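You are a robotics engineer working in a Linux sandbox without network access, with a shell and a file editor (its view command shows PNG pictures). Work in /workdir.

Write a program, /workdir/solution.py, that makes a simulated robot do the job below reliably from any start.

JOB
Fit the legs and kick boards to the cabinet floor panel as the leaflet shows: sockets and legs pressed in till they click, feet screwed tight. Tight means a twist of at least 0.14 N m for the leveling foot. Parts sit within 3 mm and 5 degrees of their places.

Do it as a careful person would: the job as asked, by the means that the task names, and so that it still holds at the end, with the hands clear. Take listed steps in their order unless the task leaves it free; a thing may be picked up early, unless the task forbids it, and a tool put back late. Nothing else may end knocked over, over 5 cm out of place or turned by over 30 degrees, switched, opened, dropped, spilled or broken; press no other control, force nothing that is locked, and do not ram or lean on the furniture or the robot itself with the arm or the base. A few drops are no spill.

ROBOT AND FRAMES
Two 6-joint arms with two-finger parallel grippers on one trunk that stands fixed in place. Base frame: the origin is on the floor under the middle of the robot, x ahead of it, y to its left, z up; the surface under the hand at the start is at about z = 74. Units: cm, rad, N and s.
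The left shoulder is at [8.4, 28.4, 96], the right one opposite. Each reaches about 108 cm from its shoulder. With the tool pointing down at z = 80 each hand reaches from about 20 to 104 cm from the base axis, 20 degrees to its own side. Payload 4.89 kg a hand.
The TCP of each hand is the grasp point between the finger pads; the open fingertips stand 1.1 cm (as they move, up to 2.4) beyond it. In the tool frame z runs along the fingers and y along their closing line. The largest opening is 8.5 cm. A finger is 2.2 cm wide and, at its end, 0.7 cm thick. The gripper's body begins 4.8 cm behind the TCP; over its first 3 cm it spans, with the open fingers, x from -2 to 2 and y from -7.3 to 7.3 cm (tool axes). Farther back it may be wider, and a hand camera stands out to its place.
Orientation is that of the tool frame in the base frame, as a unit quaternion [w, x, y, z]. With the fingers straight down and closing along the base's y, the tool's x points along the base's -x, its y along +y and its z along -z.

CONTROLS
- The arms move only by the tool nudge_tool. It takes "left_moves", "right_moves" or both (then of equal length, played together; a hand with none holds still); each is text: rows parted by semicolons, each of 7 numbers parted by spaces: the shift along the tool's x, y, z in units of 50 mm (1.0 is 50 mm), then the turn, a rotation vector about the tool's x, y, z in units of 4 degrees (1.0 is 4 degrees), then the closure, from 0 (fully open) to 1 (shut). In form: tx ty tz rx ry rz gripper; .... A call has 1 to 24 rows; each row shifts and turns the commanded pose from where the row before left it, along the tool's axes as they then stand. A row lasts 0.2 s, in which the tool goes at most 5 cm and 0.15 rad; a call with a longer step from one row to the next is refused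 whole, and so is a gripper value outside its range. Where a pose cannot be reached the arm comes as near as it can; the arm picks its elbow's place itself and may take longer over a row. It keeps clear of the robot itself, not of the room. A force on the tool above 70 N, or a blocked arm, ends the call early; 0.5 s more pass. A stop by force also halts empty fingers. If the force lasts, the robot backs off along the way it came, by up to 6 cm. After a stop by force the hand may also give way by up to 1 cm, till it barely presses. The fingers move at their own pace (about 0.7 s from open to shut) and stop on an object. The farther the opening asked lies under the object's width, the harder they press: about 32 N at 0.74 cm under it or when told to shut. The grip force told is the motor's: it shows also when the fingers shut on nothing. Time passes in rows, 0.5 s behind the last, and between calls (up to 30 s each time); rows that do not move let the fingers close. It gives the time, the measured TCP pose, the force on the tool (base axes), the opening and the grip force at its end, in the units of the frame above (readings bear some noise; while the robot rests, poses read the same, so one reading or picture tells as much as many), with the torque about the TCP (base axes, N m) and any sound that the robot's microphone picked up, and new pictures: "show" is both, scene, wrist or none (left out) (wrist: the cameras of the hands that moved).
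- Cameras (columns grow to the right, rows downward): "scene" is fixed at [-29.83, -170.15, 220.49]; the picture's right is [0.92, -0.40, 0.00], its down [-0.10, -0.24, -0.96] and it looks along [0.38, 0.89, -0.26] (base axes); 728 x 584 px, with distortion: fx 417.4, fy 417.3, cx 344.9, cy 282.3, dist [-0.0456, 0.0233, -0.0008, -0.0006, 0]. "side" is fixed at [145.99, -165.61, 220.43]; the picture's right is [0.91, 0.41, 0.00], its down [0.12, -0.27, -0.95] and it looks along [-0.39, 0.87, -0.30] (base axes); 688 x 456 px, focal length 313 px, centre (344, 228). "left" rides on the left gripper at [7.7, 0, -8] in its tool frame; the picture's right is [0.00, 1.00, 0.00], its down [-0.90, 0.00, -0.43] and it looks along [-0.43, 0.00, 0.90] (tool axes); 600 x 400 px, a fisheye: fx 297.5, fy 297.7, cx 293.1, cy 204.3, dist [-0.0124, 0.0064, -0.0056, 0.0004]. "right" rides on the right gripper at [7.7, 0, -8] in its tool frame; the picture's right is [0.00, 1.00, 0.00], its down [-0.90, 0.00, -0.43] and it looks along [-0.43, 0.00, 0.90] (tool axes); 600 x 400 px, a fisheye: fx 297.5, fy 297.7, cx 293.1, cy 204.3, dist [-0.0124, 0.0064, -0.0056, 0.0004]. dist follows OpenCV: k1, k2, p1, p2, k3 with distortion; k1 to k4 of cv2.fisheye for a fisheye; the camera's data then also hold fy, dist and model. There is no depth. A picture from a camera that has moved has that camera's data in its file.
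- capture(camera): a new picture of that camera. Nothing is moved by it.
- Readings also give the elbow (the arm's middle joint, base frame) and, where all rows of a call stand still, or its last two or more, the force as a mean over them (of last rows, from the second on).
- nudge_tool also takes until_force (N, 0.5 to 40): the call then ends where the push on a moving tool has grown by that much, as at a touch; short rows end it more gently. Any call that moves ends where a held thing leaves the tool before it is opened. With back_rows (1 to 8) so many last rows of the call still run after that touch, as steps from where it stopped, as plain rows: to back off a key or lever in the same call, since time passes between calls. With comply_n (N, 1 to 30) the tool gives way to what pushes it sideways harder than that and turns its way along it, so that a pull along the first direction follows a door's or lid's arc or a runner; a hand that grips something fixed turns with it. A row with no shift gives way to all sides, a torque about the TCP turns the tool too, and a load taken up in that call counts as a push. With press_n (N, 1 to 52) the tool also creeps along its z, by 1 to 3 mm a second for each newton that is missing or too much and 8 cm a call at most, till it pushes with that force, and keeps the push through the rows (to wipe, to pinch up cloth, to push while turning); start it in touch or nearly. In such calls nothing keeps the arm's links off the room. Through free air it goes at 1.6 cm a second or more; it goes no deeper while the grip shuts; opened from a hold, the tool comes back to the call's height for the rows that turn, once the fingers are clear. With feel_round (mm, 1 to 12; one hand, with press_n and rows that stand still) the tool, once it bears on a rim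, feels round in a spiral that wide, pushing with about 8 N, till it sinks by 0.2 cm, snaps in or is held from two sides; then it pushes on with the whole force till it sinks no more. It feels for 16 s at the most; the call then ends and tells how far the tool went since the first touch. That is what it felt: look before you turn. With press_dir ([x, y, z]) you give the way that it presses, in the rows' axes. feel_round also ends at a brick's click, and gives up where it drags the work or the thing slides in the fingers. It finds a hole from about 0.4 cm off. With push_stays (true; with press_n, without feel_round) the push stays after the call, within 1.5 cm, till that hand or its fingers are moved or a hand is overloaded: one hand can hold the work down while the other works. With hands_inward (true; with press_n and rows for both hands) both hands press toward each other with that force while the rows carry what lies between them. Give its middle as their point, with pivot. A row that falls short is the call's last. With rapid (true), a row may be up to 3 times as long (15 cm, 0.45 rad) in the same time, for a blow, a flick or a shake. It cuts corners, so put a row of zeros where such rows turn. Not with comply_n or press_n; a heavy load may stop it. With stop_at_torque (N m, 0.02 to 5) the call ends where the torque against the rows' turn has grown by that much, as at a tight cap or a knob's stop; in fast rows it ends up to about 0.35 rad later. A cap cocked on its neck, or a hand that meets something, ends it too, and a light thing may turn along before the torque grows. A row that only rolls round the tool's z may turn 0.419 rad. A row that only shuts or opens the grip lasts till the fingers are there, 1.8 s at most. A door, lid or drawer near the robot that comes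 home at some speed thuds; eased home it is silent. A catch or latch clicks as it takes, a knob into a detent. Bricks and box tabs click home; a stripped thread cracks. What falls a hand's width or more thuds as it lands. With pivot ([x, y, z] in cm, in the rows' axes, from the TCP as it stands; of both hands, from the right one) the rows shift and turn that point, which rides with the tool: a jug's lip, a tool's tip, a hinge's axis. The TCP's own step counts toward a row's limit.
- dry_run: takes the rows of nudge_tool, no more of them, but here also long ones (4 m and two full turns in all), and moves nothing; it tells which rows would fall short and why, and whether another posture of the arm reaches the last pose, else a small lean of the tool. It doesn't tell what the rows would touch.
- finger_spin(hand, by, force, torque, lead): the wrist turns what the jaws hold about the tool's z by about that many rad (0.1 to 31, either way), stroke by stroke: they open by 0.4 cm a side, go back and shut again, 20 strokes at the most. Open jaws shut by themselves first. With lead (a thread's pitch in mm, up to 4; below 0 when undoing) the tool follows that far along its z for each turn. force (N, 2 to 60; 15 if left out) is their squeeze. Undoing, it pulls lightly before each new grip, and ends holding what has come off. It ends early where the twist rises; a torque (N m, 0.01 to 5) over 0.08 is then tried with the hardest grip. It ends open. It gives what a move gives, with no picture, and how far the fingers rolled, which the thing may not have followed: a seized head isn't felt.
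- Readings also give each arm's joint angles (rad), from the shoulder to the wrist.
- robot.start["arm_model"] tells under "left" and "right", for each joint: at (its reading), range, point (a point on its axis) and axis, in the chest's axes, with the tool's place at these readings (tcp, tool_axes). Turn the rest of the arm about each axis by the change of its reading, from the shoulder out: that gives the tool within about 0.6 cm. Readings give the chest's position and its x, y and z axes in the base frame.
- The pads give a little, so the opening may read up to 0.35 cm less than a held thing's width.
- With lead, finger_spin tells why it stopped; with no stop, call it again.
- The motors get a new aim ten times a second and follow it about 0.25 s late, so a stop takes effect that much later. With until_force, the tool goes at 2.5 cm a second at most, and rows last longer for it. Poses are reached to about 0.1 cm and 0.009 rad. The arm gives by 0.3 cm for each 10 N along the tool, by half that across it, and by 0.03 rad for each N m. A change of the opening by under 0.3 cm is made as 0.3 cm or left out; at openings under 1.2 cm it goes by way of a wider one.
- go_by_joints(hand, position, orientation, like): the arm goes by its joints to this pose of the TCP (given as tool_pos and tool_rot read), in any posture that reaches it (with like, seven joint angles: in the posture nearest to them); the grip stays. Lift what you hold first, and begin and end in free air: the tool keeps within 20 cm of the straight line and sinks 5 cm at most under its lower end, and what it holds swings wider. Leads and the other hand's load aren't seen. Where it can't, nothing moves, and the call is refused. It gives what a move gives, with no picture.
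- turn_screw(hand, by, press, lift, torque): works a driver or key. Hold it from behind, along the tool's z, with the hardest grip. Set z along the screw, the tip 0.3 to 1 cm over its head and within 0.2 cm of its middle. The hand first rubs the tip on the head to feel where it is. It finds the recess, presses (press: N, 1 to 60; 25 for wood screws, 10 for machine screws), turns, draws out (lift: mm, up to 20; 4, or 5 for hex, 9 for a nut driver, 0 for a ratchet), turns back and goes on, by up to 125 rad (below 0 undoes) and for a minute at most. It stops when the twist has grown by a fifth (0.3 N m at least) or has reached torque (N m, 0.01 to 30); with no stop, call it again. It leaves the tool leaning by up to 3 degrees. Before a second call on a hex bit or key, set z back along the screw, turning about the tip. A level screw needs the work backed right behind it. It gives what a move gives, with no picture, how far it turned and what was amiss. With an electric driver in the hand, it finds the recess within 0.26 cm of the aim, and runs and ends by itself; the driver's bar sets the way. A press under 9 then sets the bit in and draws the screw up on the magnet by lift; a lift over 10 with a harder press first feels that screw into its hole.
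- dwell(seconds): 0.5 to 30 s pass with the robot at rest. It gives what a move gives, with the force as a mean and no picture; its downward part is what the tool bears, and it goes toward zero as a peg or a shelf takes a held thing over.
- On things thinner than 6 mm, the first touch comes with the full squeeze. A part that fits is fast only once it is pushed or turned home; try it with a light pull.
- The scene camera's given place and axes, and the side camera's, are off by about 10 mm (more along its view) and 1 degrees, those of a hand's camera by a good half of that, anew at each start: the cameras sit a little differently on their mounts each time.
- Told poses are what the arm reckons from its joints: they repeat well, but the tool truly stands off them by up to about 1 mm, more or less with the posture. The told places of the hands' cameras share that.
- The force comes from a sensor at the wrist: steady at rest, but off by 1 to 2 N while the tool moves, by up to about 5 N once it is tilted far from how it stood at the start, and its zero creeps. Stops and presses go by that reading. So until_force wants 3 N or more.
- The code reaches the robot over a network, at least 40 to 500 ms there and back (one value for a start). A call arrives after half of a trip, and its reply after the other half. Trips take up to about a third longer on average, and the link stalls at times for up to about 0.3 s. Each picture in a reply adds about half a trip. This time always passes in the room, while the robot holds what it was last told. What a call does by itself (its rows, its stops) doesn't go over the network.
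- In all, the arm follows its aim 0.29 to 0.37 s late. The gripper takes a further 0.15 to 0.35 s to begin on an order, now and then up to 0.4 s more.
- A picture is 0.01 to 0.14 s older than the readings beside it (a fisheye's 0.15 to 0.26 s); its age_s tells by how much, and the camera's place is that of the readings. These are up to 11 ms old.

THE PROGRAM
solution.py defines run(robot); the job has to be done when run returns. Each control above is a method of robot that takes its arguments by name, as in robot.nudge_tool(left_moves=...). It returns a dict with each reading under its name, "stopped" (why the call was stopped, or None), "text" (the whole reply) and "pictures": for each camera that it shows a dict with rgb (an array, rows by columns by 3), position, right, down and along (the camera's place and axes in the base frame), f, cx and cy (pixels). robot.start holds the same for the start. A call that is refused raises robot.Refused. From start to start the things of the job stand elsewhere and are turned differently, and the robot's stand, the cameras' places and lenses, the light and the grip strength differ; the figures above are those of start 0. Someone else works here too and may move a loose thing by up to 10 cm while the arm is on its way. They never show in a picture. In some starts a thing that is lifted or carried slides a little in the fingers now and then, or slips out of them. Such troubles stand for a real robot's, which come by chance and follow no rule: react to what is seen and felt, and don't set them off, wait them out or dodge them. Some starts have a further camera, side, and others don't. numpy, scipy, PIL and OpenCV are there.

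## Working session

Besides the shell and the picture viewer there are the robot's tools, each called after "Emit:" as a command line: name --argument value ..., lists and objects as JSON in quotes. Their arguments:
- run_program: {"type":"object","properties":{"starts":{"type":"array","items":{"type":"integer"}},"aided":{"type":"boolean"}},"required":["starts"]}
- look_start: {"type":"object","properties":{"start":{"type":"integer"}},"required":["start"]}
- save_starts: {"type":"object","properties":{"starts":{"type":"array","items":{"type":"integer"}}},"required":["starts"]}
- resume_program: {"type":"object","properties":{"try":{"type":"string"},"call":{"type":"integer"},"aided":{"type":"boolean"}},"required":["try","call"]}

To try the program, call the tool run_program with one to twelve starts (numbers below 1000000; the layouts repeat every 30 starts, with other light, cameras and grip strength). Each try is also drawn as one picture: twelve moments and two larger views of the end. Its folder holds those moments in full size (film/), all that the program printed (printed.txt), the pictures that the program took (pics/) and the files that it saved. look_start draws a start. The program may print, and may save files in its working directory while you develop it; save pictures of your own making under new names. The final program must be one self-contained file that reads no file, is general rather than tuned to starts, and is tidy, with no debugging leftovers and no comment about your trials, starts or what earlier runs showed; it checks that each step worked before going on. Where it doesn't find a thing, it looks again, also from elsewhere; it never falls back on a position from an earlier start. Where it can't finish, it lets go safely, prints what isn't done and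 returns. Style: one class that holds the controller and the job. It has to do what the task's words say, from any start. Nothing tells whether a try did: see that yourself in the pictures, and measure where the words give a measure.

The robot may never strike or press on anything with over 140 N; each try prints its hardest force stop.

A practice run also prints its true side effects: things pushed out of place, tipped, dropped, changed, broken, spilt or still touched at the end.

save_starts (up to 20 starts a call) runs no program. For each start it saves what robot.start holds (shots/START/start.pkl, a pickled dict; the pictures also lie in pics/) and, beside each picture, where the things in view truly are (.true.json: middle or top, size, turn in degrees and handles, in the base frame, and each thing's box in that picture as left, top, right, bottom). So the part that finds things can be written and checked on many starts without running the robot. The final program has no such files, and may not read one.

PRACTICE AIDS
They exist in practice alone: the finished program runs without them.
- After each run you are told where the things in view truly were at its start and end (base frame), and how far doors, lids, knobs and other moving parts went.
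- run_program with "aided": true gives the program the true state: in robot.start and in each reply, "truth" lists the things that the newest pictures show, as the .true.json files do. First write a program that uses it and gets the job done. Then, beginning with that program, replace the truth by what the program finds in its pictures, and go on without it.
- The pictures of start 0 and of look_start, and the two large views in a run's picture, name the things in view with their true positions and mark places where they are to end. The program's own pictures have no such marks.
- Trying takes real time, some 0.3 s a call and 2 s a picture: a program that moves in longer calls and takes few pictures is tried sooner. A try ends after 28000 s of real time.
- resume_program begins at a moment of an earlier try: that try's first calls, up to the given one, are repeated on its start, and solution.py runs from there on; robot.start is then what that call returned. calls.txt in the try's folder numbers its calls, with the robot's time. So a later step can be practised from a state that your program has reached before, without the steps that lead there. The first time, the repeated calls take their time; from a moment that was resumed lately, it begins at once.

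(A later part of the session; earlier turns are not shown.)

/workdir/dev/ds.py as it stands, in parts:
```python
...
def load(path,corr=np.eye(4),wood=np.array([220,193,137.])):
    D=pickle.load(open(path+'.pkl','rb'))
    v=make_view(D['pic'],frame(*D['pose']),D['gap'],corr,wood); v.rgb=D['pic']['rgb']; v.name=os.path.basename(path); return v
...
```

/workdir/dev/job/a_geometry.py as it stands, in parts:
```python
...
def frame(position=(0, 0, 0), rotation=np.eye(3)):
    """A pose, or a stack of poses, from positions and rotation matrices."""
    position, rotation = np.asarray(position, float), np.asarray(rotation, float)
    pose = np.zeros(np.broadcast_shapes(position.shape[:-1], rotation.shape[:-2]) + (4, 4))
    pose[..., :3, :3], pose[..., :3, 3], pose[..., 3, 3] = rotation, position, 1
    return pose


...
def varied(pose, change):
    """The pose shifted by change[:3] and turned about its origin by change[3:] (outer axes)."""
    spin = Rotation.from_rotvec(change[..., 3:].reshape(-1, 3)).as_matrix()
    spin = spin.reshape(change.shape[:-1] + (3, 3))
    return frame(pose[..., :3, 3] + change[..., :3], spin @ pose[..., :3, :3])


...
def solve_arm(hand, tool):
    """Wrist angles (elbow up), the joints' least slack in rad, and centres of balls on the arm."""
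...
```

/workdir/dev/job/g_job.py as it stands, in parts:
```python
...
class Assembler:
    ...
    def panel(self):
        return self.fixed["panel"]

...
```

```bash
cd /workdir && head -45 runs/013_start4/printed.txt; grep -h -i -A3 'towel' shots/4/pics/*.true.json | head -30; tail -5 runs/013_start4/calls.txt | cut -c1-300
```

```text
far          [-0.02  0.01 -0.01  0.00  0.00 -0.24] change [-0.02  0.01 -0.01  0.00  0.00 -0.24] 
zero         [-0.03  0.01  0.00  0.11 -0.04 -0.24] change [-0.01  0.00  0.01  0.11 -0.04  0.00] 
zero         [-0.03  0.01 -0.01  0.11 -0.04 -0.24] change [ 0.00  0.00 -0.01  0.00  0.00  0.00] 
zero         [-0.03  0.00 -0.01  0.00  0.00 -0.24] change [ 0.00 -0.01  0.00 -0.11  0.04 -0.00] 
x 0.002      [-0.03  0.00 -0.01  0.00  0.00 -0.24] change [ 0.00 -0.00  0.00  0.00  0.00  0.00] 
x 0.002      [-0.03  0.01 -0.01  0.00  0.00 -0.24] change [ 0.00  0.01  0.00  0.00  0.00  0.00] 
x 0.002      [-0.03 -0.00 -0.01  0.00  0.00 -0.24] change [ 0.00 -0.01  0.00  0.00  0.00  0.00] 
x 0.002      [-0.02 -0.00 -0.01  0.00  0.00 -0.24] change [ 0.00 -0.00  0.00  0.00  0.00  0.00] 
x 0.01       [-0.02 -0.01 -0.01  0.11 -0.04 -0.24] change [ 0.01 -0.01  0.00  0.11 -0.04  0.00] 
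x 0.01       [-0.01 -0.02 -0.01  0.00  0.00 -0.24] change [ 0.01 -0.01  0.00 -0.11  0.04 -0.00] 
x 0.01       [-0.00 -0.01 -0.01  0.11 -0.04 -0.24] change [ 0.01  0.00  0.00  0.11 -0.04  0.00] 
x 0.01       [ 0.01 -0.03 -0.01  0.00  0.00 -0.24] change [ 0.01 -0.02  0.00 -0.11  0.04 -0.00] 
x 0.03       [ 0.03 -0.05 -0.01  0.00  0.00 -0.24] change [ 0.02 -0.02  0.00  0.00  0.00  0.00] 
x 0.03       [ 0.05  0.04  0.00  0.00  0.00 -0.24] change [ 0.02  0.09  0.01  0.00  0.00  0.00] 
x 0.03       [-0.00 -0.01  0.00  0.11 -0.04 -0.24] change [-0.06 -0.05  0.00  0.11 -0.04  0.00] 
x 0.03       [ 0.02 -0.03  0.00  0.00  0.00 -0.24] change [ 0.02 -0.02  0.00 -0.11  0.04 -0.00] 
x 0.1        [-0.03  0.02 -0.01 -0.04 -0.11 -0.24] change [-0.05  0.05 -0.01 -0.04 -0.11  0.00] 
x 0.1        [ 0.04  0.05 -0.01  0.00  0.00 -0.24] change [ 0.08  0.04  0.00  0.04  0.11 -0.00] 
x 0.1        [ 0.02 -0.03  0.02  0.11 -0.04 -0.24] change [-0.02 -0.08  0.03  0.11 -0.04  0.00] 
x 0.1        [-0.03  0.01  0.01 -0.04 -0.11 -0.24] change [-0.05  0.04 -0.01 -0.15 -0.07 -0.00] 
x 0.5        [ 0.02  0.01  0.01  0.00  0.00 -0.24] change [ 0.05  0.01  0.00  0.04  0.11 -0.00] 
x 0.5        [-0.01  0.01 -0.01  0.07 -0.15 -0.13] change [-0.03 -0.00 -0.02  0.07 -0.15  0.11] 
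x 0.5        [ 0.01  0.00 -0.01 -0.04 -0.11 -0.24] change [ 0.02 -0.01  0.00 -0.11  0.04 -0.11] 
x 0.5        [ 0.01  0.00  0.01 -0.04 -0.11 -0.24] change [-0.01 -0.00  0.02  0.00  0.00  0.00] 
z 0.3        [ 0.01  0.02 -0.01  0.00  0.00 -0.24] change [ 0.00  0.02 -0.02  0.04  0.11 -0.00] 
z 0.3        [ 0.01  0.00 -0.02  0.00  0.00 -0.24] change [ 0.00 -0.02 -0.01  0.00  0.00  0.00] 
z 0.3        [-0.00  0.00 -0.02  0.00  0.00 -0.24] change [-0.01  0.00 -0.00  0.00  0.00  0.00] 
z 0.3        [-0.00  0.01 -0.03  0.00  0.00 -0.24] change [ 0.00  0.01 -0.01  0.00  0.00  0.00] 
rz .1        [-0.00  0.01 -0.02  0.00  0.00 -0.14] change [ 0.00  0.00  0.01  0.00  0.00  0.10] 
rz .1        [-0.00  0.01 -0.02  0.00  0.00 -0.04] change [ 0.00  0.00  0.00  0.00  0.00  0.10] 
rz .1        [-0.00  0.01 -0.02  0.00  0.00  0.06] change [ 0.00  0.00  0.00  0.00  0.00  0.10] 
rz .1        [-0.00  0.01 -0.02  0.11 -0.04  0.16] change [ 0.00  0.00  0.00  0.11 -0.04  0.10] 
many .01     [-0.00 -0.01  0.00  0.00  0.00  0.16] change [ 0.00 -0.02  0.02 -0.11  0.04  0.00] 
many .01     [-0.01  0.01  0.00  0.00  0.00  0.16] change [-0.01  0.02  0.00  0.00  0.00  0.00] 
many .01     [ 0.02 -0.02 -0.02  0.00  0.00  0.16] change [ 0.03 -0.03 -0.02  0.00  0.00  0.00] 
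many .01     [-0.00 -0.02 -0.02  0.00  0.00  0.16] change [-0.02  0.00  0.00  0.00  0.00  0.00] 
until        [-0.00 -0.03  0.01  0.00  0.00  0.16] change [ 0.00 -0.01  0.03  0.00  0.00  0.00] 
until        [-0.00 -0.01  0.02  0.00  0.00  0.16] change [ 0.00  0.02  0.01  0.00  0.00  0.00] 
until        [-0.00 -0.04  0.01  0.00  0.00  0.16] change [ 0.00 -0.03 -0.01  0.00  0.00  0.00] 
until        [ 0.01 -0.03  0.01  0.00  0.00  0.16] change [ 0.01  0.01 -0.00  0.00  0.00  0.00] 
comply       [-0.01 -0.01  0.03  0.00  0.00  0.16] change [-0.02  0.02  0.02  0.00  0.00  0.00] 
comply       [-0.01  0.01  0.01  0.00  0.00  0.16] change [ 0.00  0.02 -0.02  0.00  0.00  0.00] 
comply       [ 0.01 -0.01 -0.01  0.11 -0.04  0.16] change [ 0.02 -0.02 -0.02  0.11 -0.04 -0.00] 
comply       [ 0.02 -0.01  0.01  0.00  0.00  0.16] change [ 0.01  0.00  0.02 -0.11  0.04  0.00] 
torque       [ 0.01 -0.02  0.02  0.00  0.00  0.19] change [-0.01 -0.01  0.01  0.00  0.00  0.03] 
55 101.2 s nudge_tool
56 102.2 s nudge_tool
57 103.4 s nudge_tool
58 104.6 s nudge_tool
59 105.8 s nudge_tool
```

```bash
cd /workdir && ls runs/013_start4 runs/013_start4/film; cat dev/mo.py; python3 - <<'E'
exec(open('/workdir/dev/job/a_geometry.py').read())
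import pickle
s=pickle.load(open('/workdir/shots/4/start.pkl','rb'))
T=frame(s['left_tool_pos'],Rotation.from_quat(np.roll(s['left_tool_rot'],-1)).as_matrix()); print(T[:3,3])
for k in range(8): T=T@varied(np.eye(4),np.r_[-2,3,1,0,0,np.radians(5)])
print(np.round(T,2))
E
```

```text
runs/013_start4:
calls.txt
film
film.png
pics
printed.txt
solution.py

runs/013_start4/film:
00_0s.png
01_11s.png
02_16s.png
03_27s.png
04_38s.png
05_44s.png
06_58s.png
07_65s.png
08_78s.png
09_91s.png
10_98s.png
11_106s.png
import cv2,numpy as np,sys
# usage: mo.py dir cols scale gamma names... (name or name:x0,y0,x1,y1 in the rotated picture)
d,cols,sc,g=sys.argv[1],int(sys.argv[2]),float(sys.argv[3]),float(sys.argv[4])
L=[]
for n in sys.argv[5:]:
    n,*c=n.split(':')
    a=cv2.imread(f'{d}/{n}.png')
    if a.shape[:2]==(400,600): a=cv2.rotate(a,cv2.ROTATE_180)
    if c: x0,y0,x1,y1=map(int,c[0].split(',')); a=a[y0:y1,x0:x1]
    a=cv2.resize((255*(a/255.)**g).astype('uint8'),None,fx=sc,fy=sc,interpolation=cv2.INTER_CUBIC)
    cv2.putText(a,n.split('/')[-1],(4,16),0,.55,(0,255,255),1); L.append(a)
H=max(a.shape[0] for a in L); W=max(a.shape[1] for a in L)
L=[np.pad(a,((0,H-a.shape[0]),(0,W-a.shape[1]),(0,0))) for a in L]
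while len(L)%cols: L.append(L[0]*0)
cv2.imwrite('/workdir/view/a.png',np.vstack([np.hstack(L[i:i+cols]) for i in range(0,len(L),cols)]))
[ 59.14  31.75 105.41]
[[-0.77  0.64  0.   81.17]
 [ 0.64  0.77  0.   49.47]
 [ 0.    0.   -1.   97.41]
 [ 0.    0.    0.    1.  ]]
```

```bash
cd /workdir && cp runs/013_start4/film/11_106s.png view/a.png && python3 -c "
import cv2;print(cv2.imread('/workdir/view/a.png').shape)"
```

```text
(400, 640, 3)
```

View /workdir/runs/013_start4/film.png

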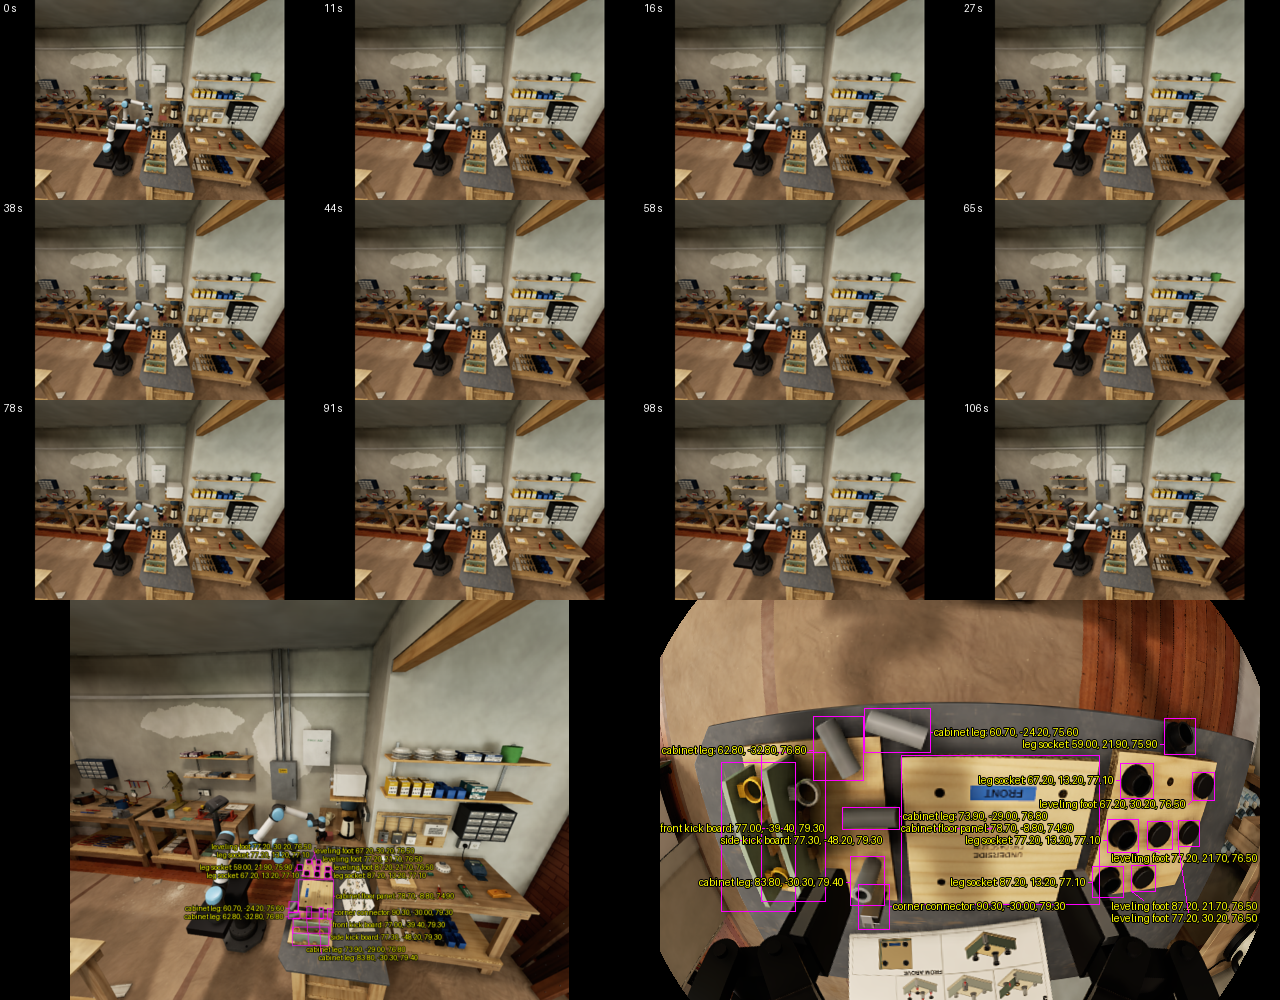

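```bash
cd /workdir && ls shots/4/pics; python3 - <<'E'
import cv2,numpy as np
a=cv2.imread('/workdir/shots/4/pics/000_scene.png'); print(a.shape)
f=cv2.imread('/workdir/runs/013_start4/film/11_106s.png')
l=cv2.rotate(cv2.imread('/workdir/shots/4/pics/000_left.png'),cv2.ROTATE_180)
A=cv2.resize(a[230:430,290:490],None,fx=3.2,fy=3.2,interpolation=cv2.INTER_CUBIC)
F=cv2.resize(f[150:300,260:410],(640,640),interpolation=cv2.INTER_CUBIC)
L=cv2.resize(l,(1280,853))
cv2.imwrite('/workdir/view/a.png',(255*(np.vstack([np.hstack([A,F]),L[:600]])/255.)**.75).astype('uint8'))
E
```

```text
000_left.json
000_left.png
000_left.true.json
000_right.json
000_right.png
000_right.true.json
000_scene.json
000_scene.png
000_scene.true.json
000_side.json
000_side.png
000_side.true.json
(584, 728, 3)
```

View /workdir/view/a.png

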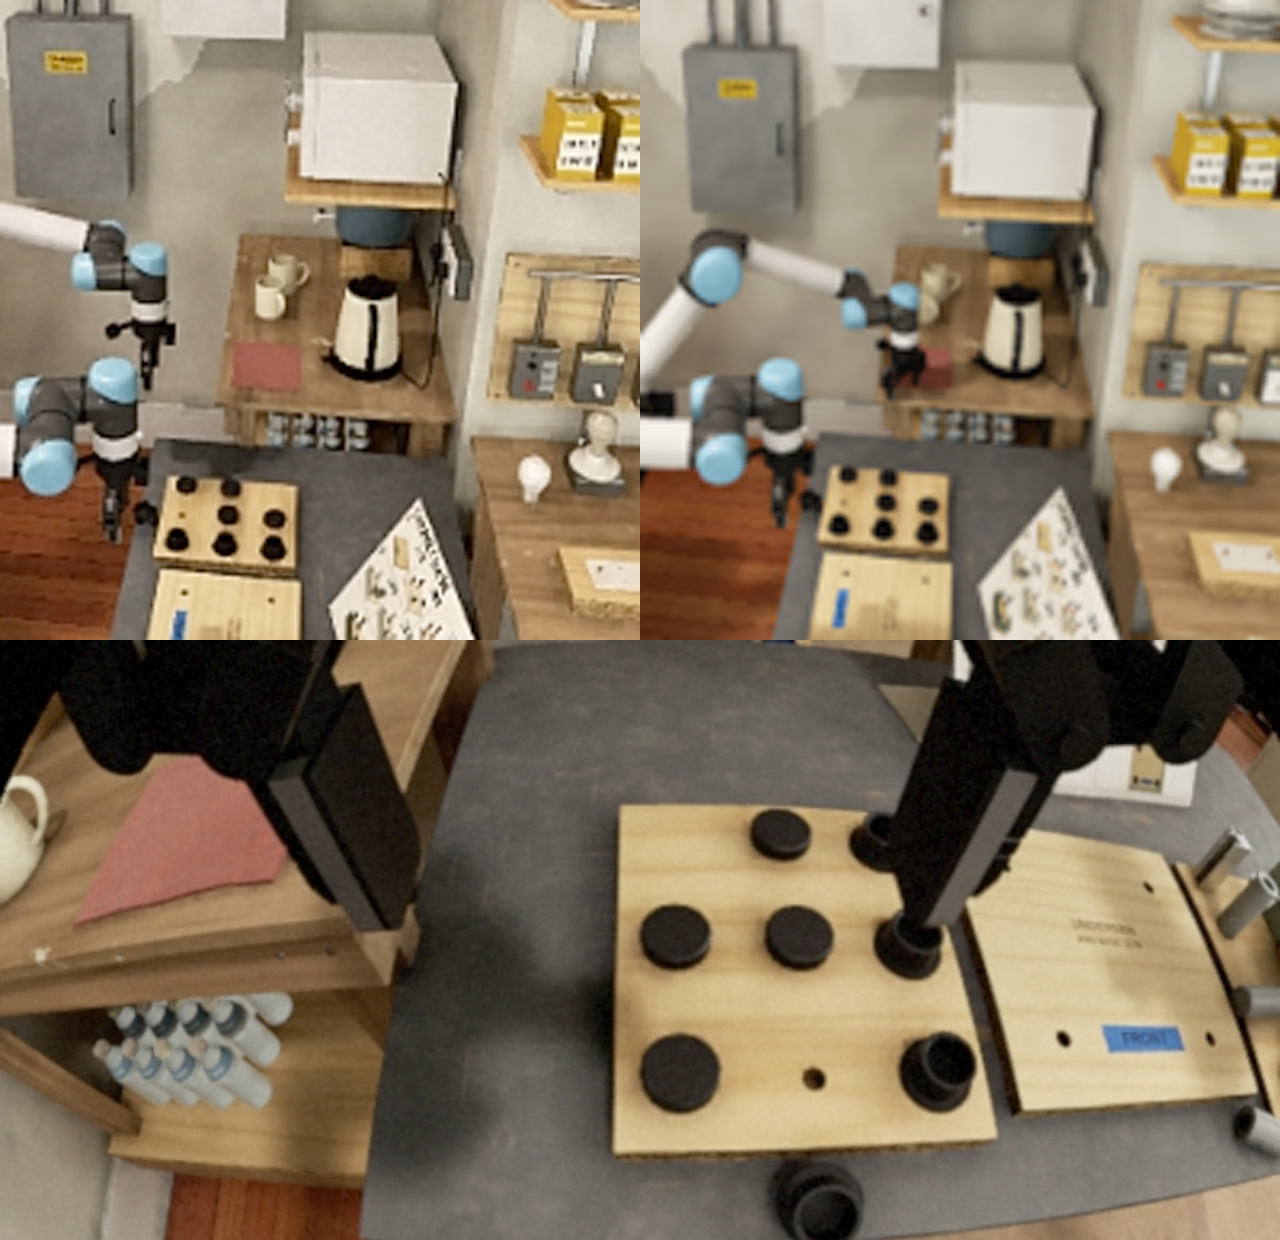

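```bash
cd /workdir && cat > dev/t17.py <<'E'
import cv2,numpy as np,json,pickle,sys
def proj(p,P):
    q=(P-np.array(p['position']))@np.column_stack([p['right'],p['down'],p['along']])
    r=np.hypot(q[...,0],q[...,1])+1e-9; a=np.arctan2(r,q[...,2]); k=p['dist']; s=a*a
    sc=a*(1+s*(k[0]+s*(k[1]+s*(k[2]+s*k[3]))))/r
    return np.stack([q[...,0]*sc*p['f']+p['cx'],q[...,1]*sc*p['fy']+p['cy']],-1)
L=[]; z=float(sys.argv[1])
for n in map(int,sys.argv[2:]):
    s=pickle.load(open(f'shots/{n}/start.pkl','rb')); p=s['pictures']['left']
    xs=np.arange(125,45,-.25); ys=np.arange(100,20,-.25)
    G=np.stack([*np.meshgrid(xs,ys,indexing='ij'),np.full((len(xs),len(ys)),z)],-1)
    im=cv2.remap(p['rgb'][...,::-1].copy(),np.float32(proj(p,G)),None,cv2.INTER_LINEAR); im=(255*(im/255.)**.7).astype('uint8')
    for v in range(50,125,10): cv2.line(im,(0,(125-v)*4),(6,(125-v)*4),(0,255,255)); cv2.putText(im,str(v),(8,(125-v)*4+4),0,.35,(0,255,255))
    for v in range(30,100,10): cv2.line(im,((100-v)*4,0),((100-v)*4,320),(0,255,255) if v==50 else (90,120,120)); cv2.putText(im,str(v),((100-v)*4+2,316),0,.35,(0,255,255))
    T=json.load(open(f'shots/{n}/pics/000_scene.true.json')); T=T['things'] if isinstance(T,dict) else T
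    c=[t for t in T if 'panel' in t['name']][0]['centre']
    cv2.putText(im,f'{n} p{c[0]:.0f},{c[1]:.0f}',(150,14),0,.5,(255,255,255)); L.append(im)
while len(L)%4: L.append(L[0]*0)
cv2.imwrite('view/a.png',np.vstack([np.hstack(L[i:i+4]) for i in range(0,len(L),4)]))
E
python3 dev/t17.py 87.5 0 1 2 3 4 5 6 7 8 9 10 11 12 13 14 15 && echo ok
```

```text
ok
```

View /workdir/view/a.png

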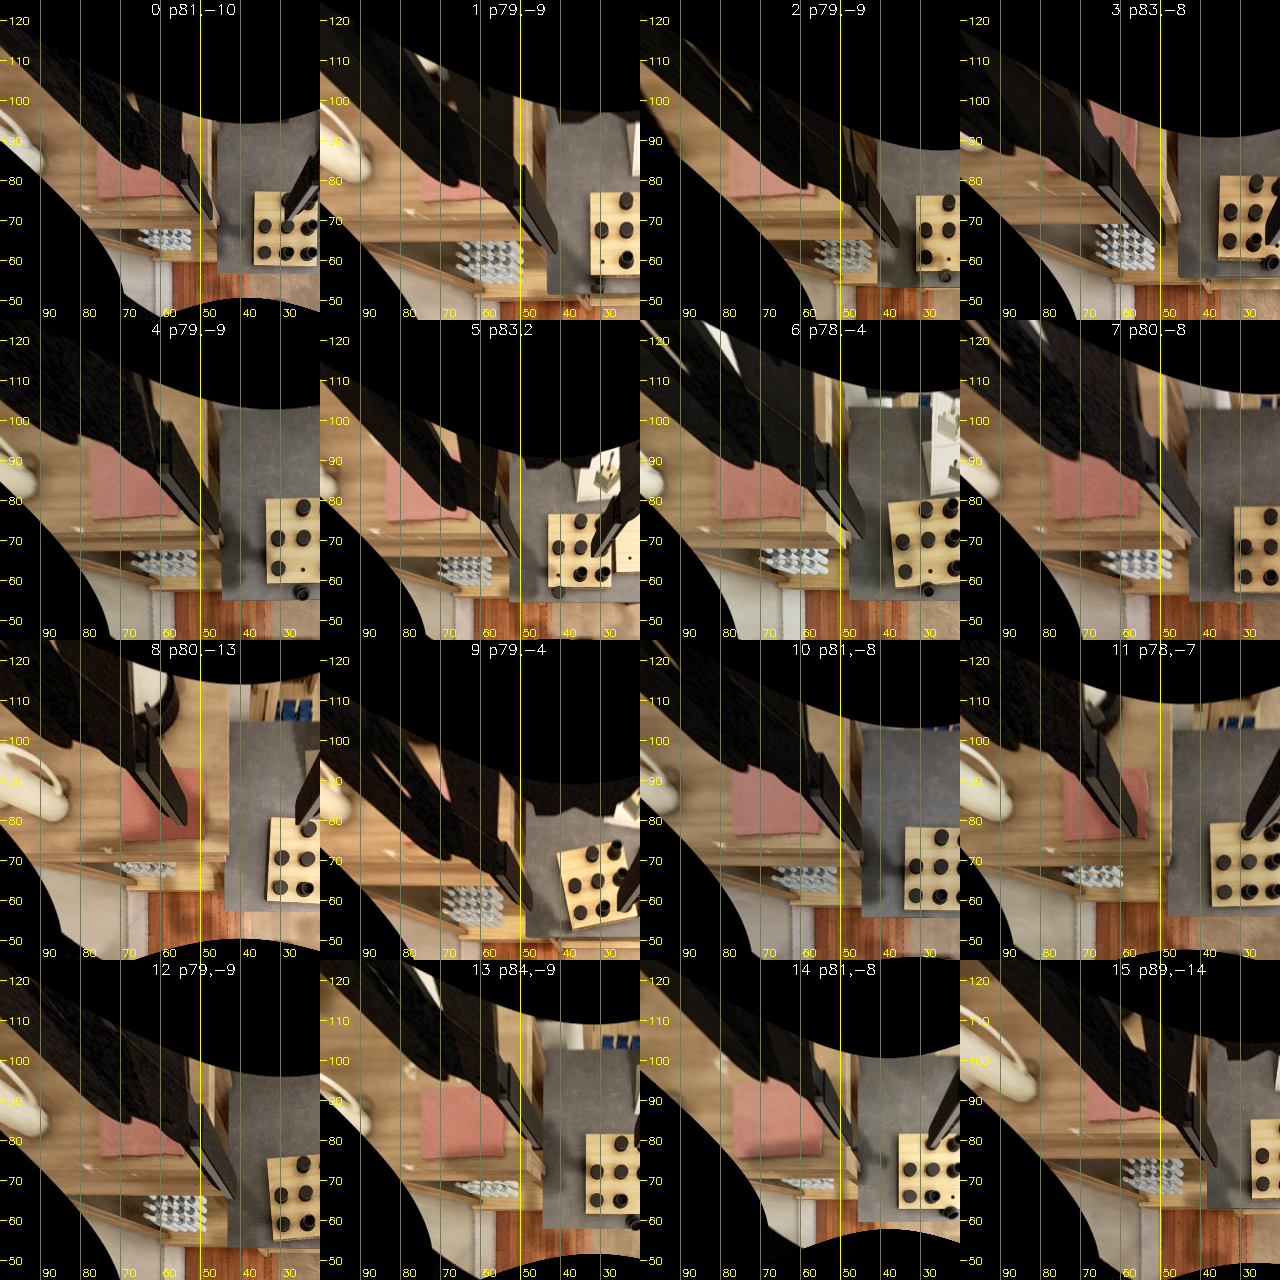

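```bash
cd /workdir && python3 dev/t17.py 87.5 16 17 18 19 20 21 22 23 24 25 26 27 28 29 && echo ok
```

```text
ok
```

View /workdir/view/a.png

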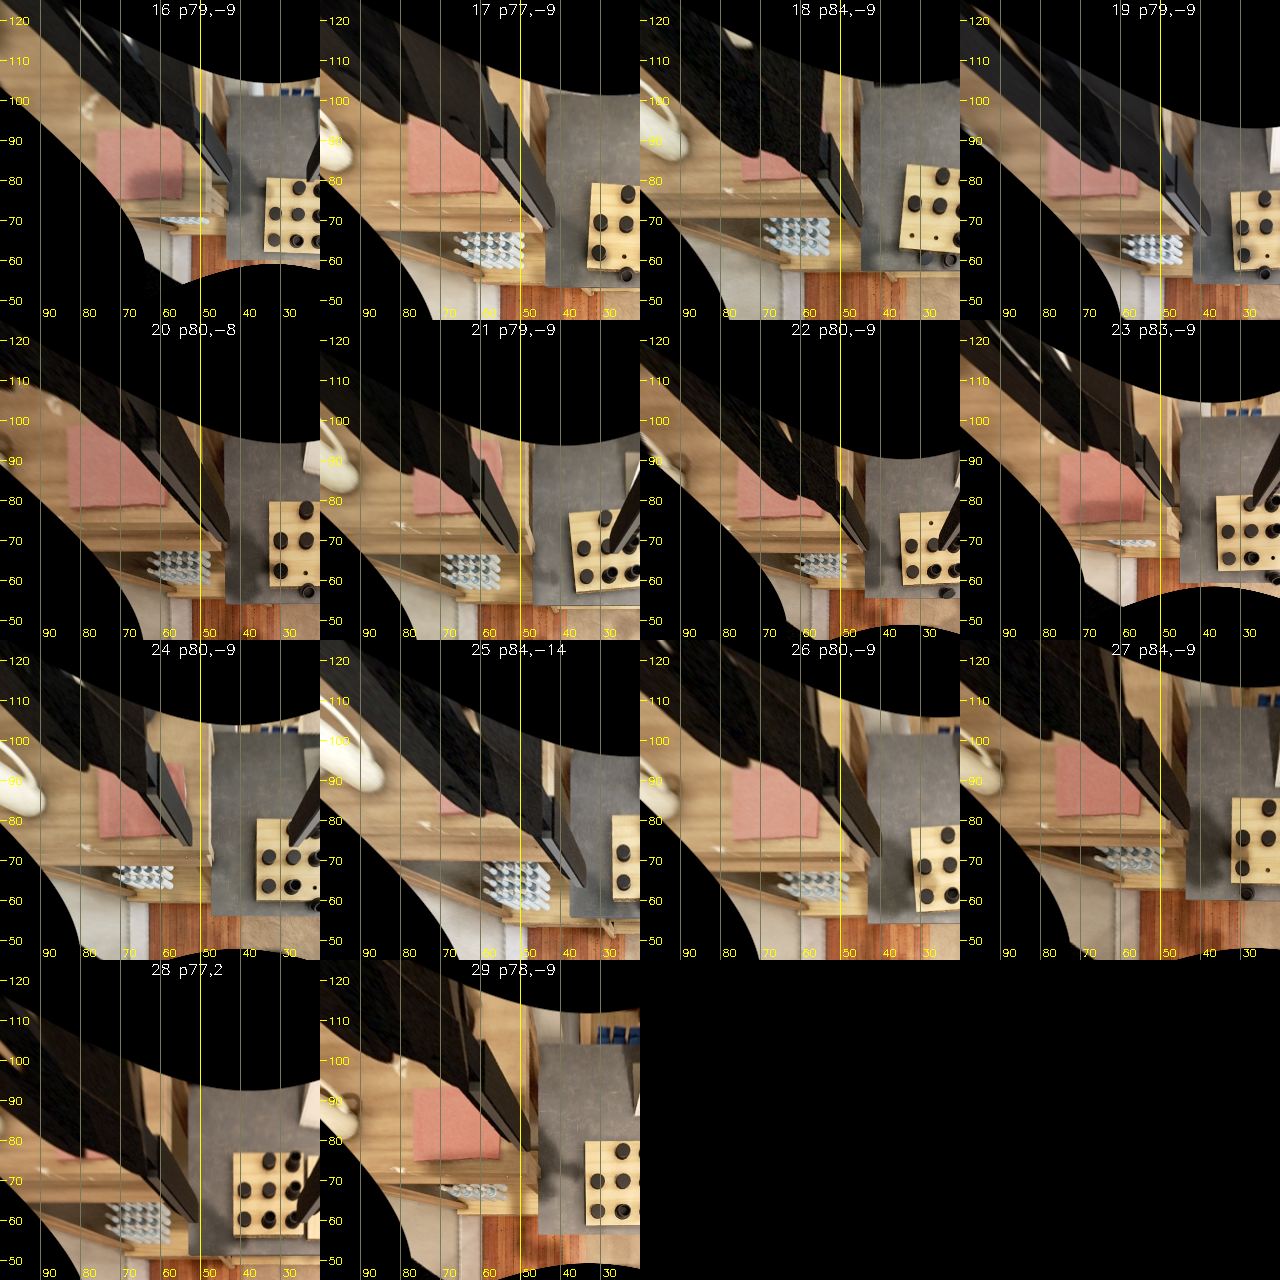

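```bash
cd /workdir && python3 - <<'E'
exec(open('/workdir/dev/job/a_geometry.py').read())
import pickle
np.set_printoptions(precision=3,suppress=True,linewidth=200)
f=open('/workdir/runs/012_start22/calls.pkl','rb'); r=pickle.load(f)[2]
print([j['range'] for j in r['arm_model']['right']['joints']] if 'joints' in r['arm_model']['right'] else r['arm_model']['right'])
T=lambda r,h:frame(r[h+'_tool_pos'],Rotation.from_quat(np.roll(r[h+'_tool_rot'],-1)).as_matrix())
for n in range(1,120):
    name,kw,r=pickle.load(f)
    if name=='nudge_tool' and (n<48 or n>100) and n%2==0:
        h='left' if 'left_moves' in kw else 'right'
        a=solve_arm(h,T(r,h)); print(n,h,a.angles,round(float(a.slack),2),r[h+'_joint angles'],[l[-16:] for l in r['text'].splitlines() if 'allow' in l])
E
grep -n -E 'TROUBLE|plan |take|sound|survey|=====|touch|enter True' runs/012_start22/log.txt | cut -c1-200 | sed -n 12,90p
```

```text
{'at': [0.31922, 0.17767, 0.0, 1.61199, 1.78931, 1.5701, 0.31922], 'range': [[-2.96706, 2.96706], [-1.65806, 1.95477], [0.0, 0.0], [0.03491, 2.86234], [-1.15192, 4.76475], [-2.96706, 2.96706], [-3.05433, 3.05433]], 'point': [[6.0, -42.0, 0.0], [1.67, -28.9, 0.0], [1.67, -28.9, 0.0], [12.91, -38.98, 41.83], [49.24, -26.97, 33.33], [45.26, -14.91, 33.33], [54.75, -11.77, 23.32]], 'axis': [[0.0, 0.0, 1.0], [-0.3138, 0.9495, 0.0], [0.0, 0.0, 0.0], [-0.3138, 0.9495, 0.0], [0.3138, -0.9495, 0.0], [-0.9495, -0.3138, 0.0001], [-0.0003, 0.0006, -1.0]], 'slides': [False, False, False, False, False, False, False], 'tcp': [54.75, -11.76, 9.12], 'tool_axes': [[-1.0, 0.0, 0.0003], [0.0, 1.0, 0.0006], [-0.0003, 0.0006, -1.0]]}
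2 right [-0.303  0.15   1.615  0.3  ] 0.88 [0.304, 0.541, 0.0, 1.124, 1.813, 1.614, 0.3] [' [2.618, -3.316]']
4 right [-0.049  0.1    1.277 -1.245] 0.86 [0.049, 0.614, 0.0, 1.29, 2.005, 1.276, -1.244] [' [4.189, -1.745]']
6 right [-0.258  0.003  1.566  0.256] 0.56 [0.258, 0.857, 0.0, 0.794, 1.653, 1.566, 0.258] [' [2.793, -3.316]']
8 right [-0.289 -0.008  1.885  1.862] 0.78 [0.288, 0.757, 0.0, 1.019, 1.77, 1.885, 1.862] [' [1.047, -4.887]']
10 right [ 0.041 -0.002  1.57   0.481] 0.79 [-0.042, 0.304, 0.0, 1.665, 1.967, 1.569, 0.48] [' [2.443, -3.491]']
12 right [ 0.044 -0.004  1.577 -0.036] 0.16 [-0.045, 1.058, 0.0, 0.398, 1.452, 1.576, -0.038] [' [2.967, -2.967]']
14 right [ 0.296 -0.004  1.566 -0.3  ] 0.91 [-0.297, 0.648, 0.0, 1.147, 1.791, 1.566, -0.3] [' [3.316, -2.618]']
16 right [ 0.448 -0.133  1.29  -1.777] 0.69 [-0.449, 0.78, 0.0, 0.932, 1.58, 1.292, -1.777] [' [4.712, -1.222]']
18 right [ 0.23   0.002  1.567 -1.022] 0.74 [-0.229, 0.276, 0.0, 1.705, 1.981, 1.569, -1.021] [': [4.014, -1.92]']
20 right [ 0.373 -0.004  1.572 -0.373] 0.47 [-0.374, -0.157, 0.0, 1.873, 1.712, 1.573, -0.374] [' [3.316, -2.618]']
38 right [-0.572  0.003  1.575 -0.329] 0.67 [0.572, 0.941, 0.0, 0.906, 1.85, 1.574, -0.328] [' [3.316, -2.618]']
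42 right [-0.573  0.003  1.563 -0.325] 0.72 [0.572, 1.009, 0.0, 0.965, 1.976, 1.562, -0.326] [' [3.316, -2.618]']
44 right [-0.57   0.005  1.559 -0.33 ] 0.7 [0.571, 0.965, 0.0, 0.941, 1.911, 1.56, -0.33] [' [3.316, -2.618]']
46 right [-0.126  0.006  1.575  3.019] -0.07 [0.126, 1.033, 0.0, 0.831, 1.871, 1.576, 3.019] ['f: [0.0, -5.934]']
102 right [-0.568  0.099  1.711  0.944] 0.31 [0.567, 1.14, 0.0, 0.553, 1.792, 1.712, 0.944] [' [2.094, -4.014]']
106 right [-0.556  0.114  1.705  0.924] 0.36 [0.557, 1.208, 0.0, 0.599, 1.922, 1.707, 0.925] [': [2.094, -3.84]']
108 right [-0.556  0.114  1.705  0.924] 0.32 [0.557, 1.176, 0.0, 0.562, 1.852, 1.707, 0.927] [': [2.094, -3.84]']
110 right [-0.268  0.123  1.448 -0.776] 0.59 [0.267, 1.052, 0.0, 0.827, 2.005, 1.447, -0.777] [': [3.84, -2.269]']
112 right [-0.304  0.128  1.452 -0.741] 0.32 [0.304, 1.204, 0.0, 0.567, 1.899, 1.452, -0.74] [' [3.665, -2.269]']
114 right [-0.304  0.128  1.452 -0.741] 0.33 [0.304, 1.208, 0.0, 0.576, 1.913, 1.452, -0.74] [' [3.665, -2.269]']
116 right [-0.302  0.133  1.445 -0.732] 0.35 [0.302, 1.208, 0.0, 0.592, 1.934, 1.445, -0.733] [' [3.665, -2.269]']
118 right [-0.267  0.127  1.446 -0.777] 0.59 [0.267, 1.054, 0.0, 0.834, 2.016, 1.445, -0.778] [': [3.84, -2.269]']
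201:[ 210  400.9    62] TROUBLE the socket does not enter its place
209:[ 235  453.1    84] survey left panel:0.81 rack:0.44 leaflet:0.77 tray:0.79
217:[ 235  453.1    84] ===== socket [8.5 9.5]
218:[ 235  453.1    85] plan left socket [67.26 22.25 77.13] tilt 0.1 az -133.8 cost 0.2 final True open 6.1 lean 10->10 cam [-0.   -9.14  8.62] tcp [-0.   -0.17  2.07] goal [88.13  0.86 76.47] (0.1s)
219:[ 241  483.9    85] take [67.3  22.28 77.13] tilt 0.5 az -133.9 moved [0.04 0.48] score [0.7] gap 3.98 38.6 F [-0.5  0.3  0.4] | truth d [-0.   -0.02  0.03] yaw -88.0 tilt 0
333:[ 344  634.9    86] TROUBLE the socket does not enter its place
341:[ 369  686.8   110] survey left panel:0.81 rack:0.44 leaflet:0.77 tray:0.78
349:[ 369  686.8   110] ===== socket [8.5 9.5]
350:[ 369  686.8   110] plan left socket [87.68 14.75 77.13] tilt 0.1 az -108.5 cost 0.3 final True open 6.1 lean 10->10 cam [-8.83 -2.37  8.62] tcp [-0.17 -0.04  2.07] goal [88.16  0.74 76.47] (0.2s)
351:[ 375  721.4   110] take [87.74 14.84 77.14] tilt 1.1 az -108.7 moved [0.11 1.02] score [0.66] gap 4.1 39.0 F [ 0.2 -0.5  0.2] | truth d [0.04 0.04 0.04] yaw -87.0 tilt 0
465:[ 478  869.8   111] TROUBLE the socket does not enter its place
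473:[ 502  917.0   137] survey left panel:0.81 rack:0.44 leaflet:0.77 tray:0.83
481:[ 502  917.0   137] ===== socket [8.5 9.5]
482:[ 502  917.0   137] plan left socket [ 79.48 -12.71  77.77] tilt 30.9 az -135.9 cost 0.7 final True open 6.1 lean 13->20 cam [-9.96 -2.67  6.91] tcp [-0.33 -0.09  2.03] goal [88.12  0.72 76.5 ] (0
483:[ 508  954.1   137] take [ 79.56 -12.66  77.8 ] tilt 30.4 az -135.0 moved [0.1  0.85] score [0.66] gap 4.1 38.7 F [-0.1  0.8  0.5] | truth d [-0.14 -0.16  0.  ] yaw -92.0 tilt 20
597:[ 611 1110.0   139] TROUBLE the socket does not enter its place
605:[ 635 1160.1   166] survey left panel:0.81 rack:0.44 leaflet:0.77 tray:0.81
613:[ 635 1160.1   166] ===== socket [8.5 9.5]
614:[ 635 1160.1   166] plan left socket [78.31 -5.37 77.8 ] tilt 30.9 az 70.0 cost 0.8 final True open 6.1 lean 23->10 cam [-7.92  4.57  8.62] tcp [-0.15  0.09  2.07] goal [88.1   0.67 76.5 ] (0.2s)
615:[ 641 1197.6   166] take [78.33 -5.35 77.8 ] tilt 30.3 az 70.1 moved [0.03 0.64] score [0.7] gap 4.1 38.7 F [ 0.2 -1.   2.1] | truth d [-0.07  0.05 -0.  ] yaw 11.0 tilt 28
729:[ 744 1352.7   168] TROUBLE the socket does not enter its place
740:[ 771 1407.0   193] survey left panel:0.81 rack:0.44 leaflet:0.77 tray:0.83
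749:[ 778 1445.5   195] ===== socket [8.5 9.5]
750:[ 778 1445.5   196] plan right socket [84.62 -4.66 77.77] tilt 30.9 az 89.5 cost 0.6 final True open 6.1 lean 13->20 cam [-9.96  2.67  6.91] tcp [-0.33  0.09  2.03] goal [88.13  0.65 76.49] (0.4s)
751:[ 784 1459.9   196] take [84.57 -4.49 77.77] tilt 30.2 az 89.7 moved [0.18 0.71] score [0.61] gap 4.1 38.4 F [ 0.5 -1.4  2.2] | truth d [-0.03  0.11  0.07] yaw 40.0 tilt 30
865:[ 887 1616.4   197] TROUBLE the socket does not enter its place
873:[ 912 1668.9   220] survey left panel:0.81 rack:0.44 leaflet:0.77 tray:0.80
880:[ 912 1668.9   220] ===== socket [8.5 9.5]
881:[ 912 1668.9   220] plan left socket [ 79.24 -12.77  77.77] tilt 27.6 az 56.7 cost 0.6 final True open 6.1 lean 20->10 cam [-7.92  4.57  8.62] tcp [-0.15  0.09  2.07] goal [88.08  0.67 76.49] (0.1
882:[ 918 1700.2   220] take [ 79.29 -12.77  77.77] tilt 28.5 az 57.8 moved [0.04 1.18] score [0.65] gap 3.98 39.3 F [ 0.4 -1.2  0.1] | truth d [-0.01  0.03  0.07] yaw 8.0 tilt 29
996:[1021 1851.5   221] TROUBLE the socket does not enter its place
```

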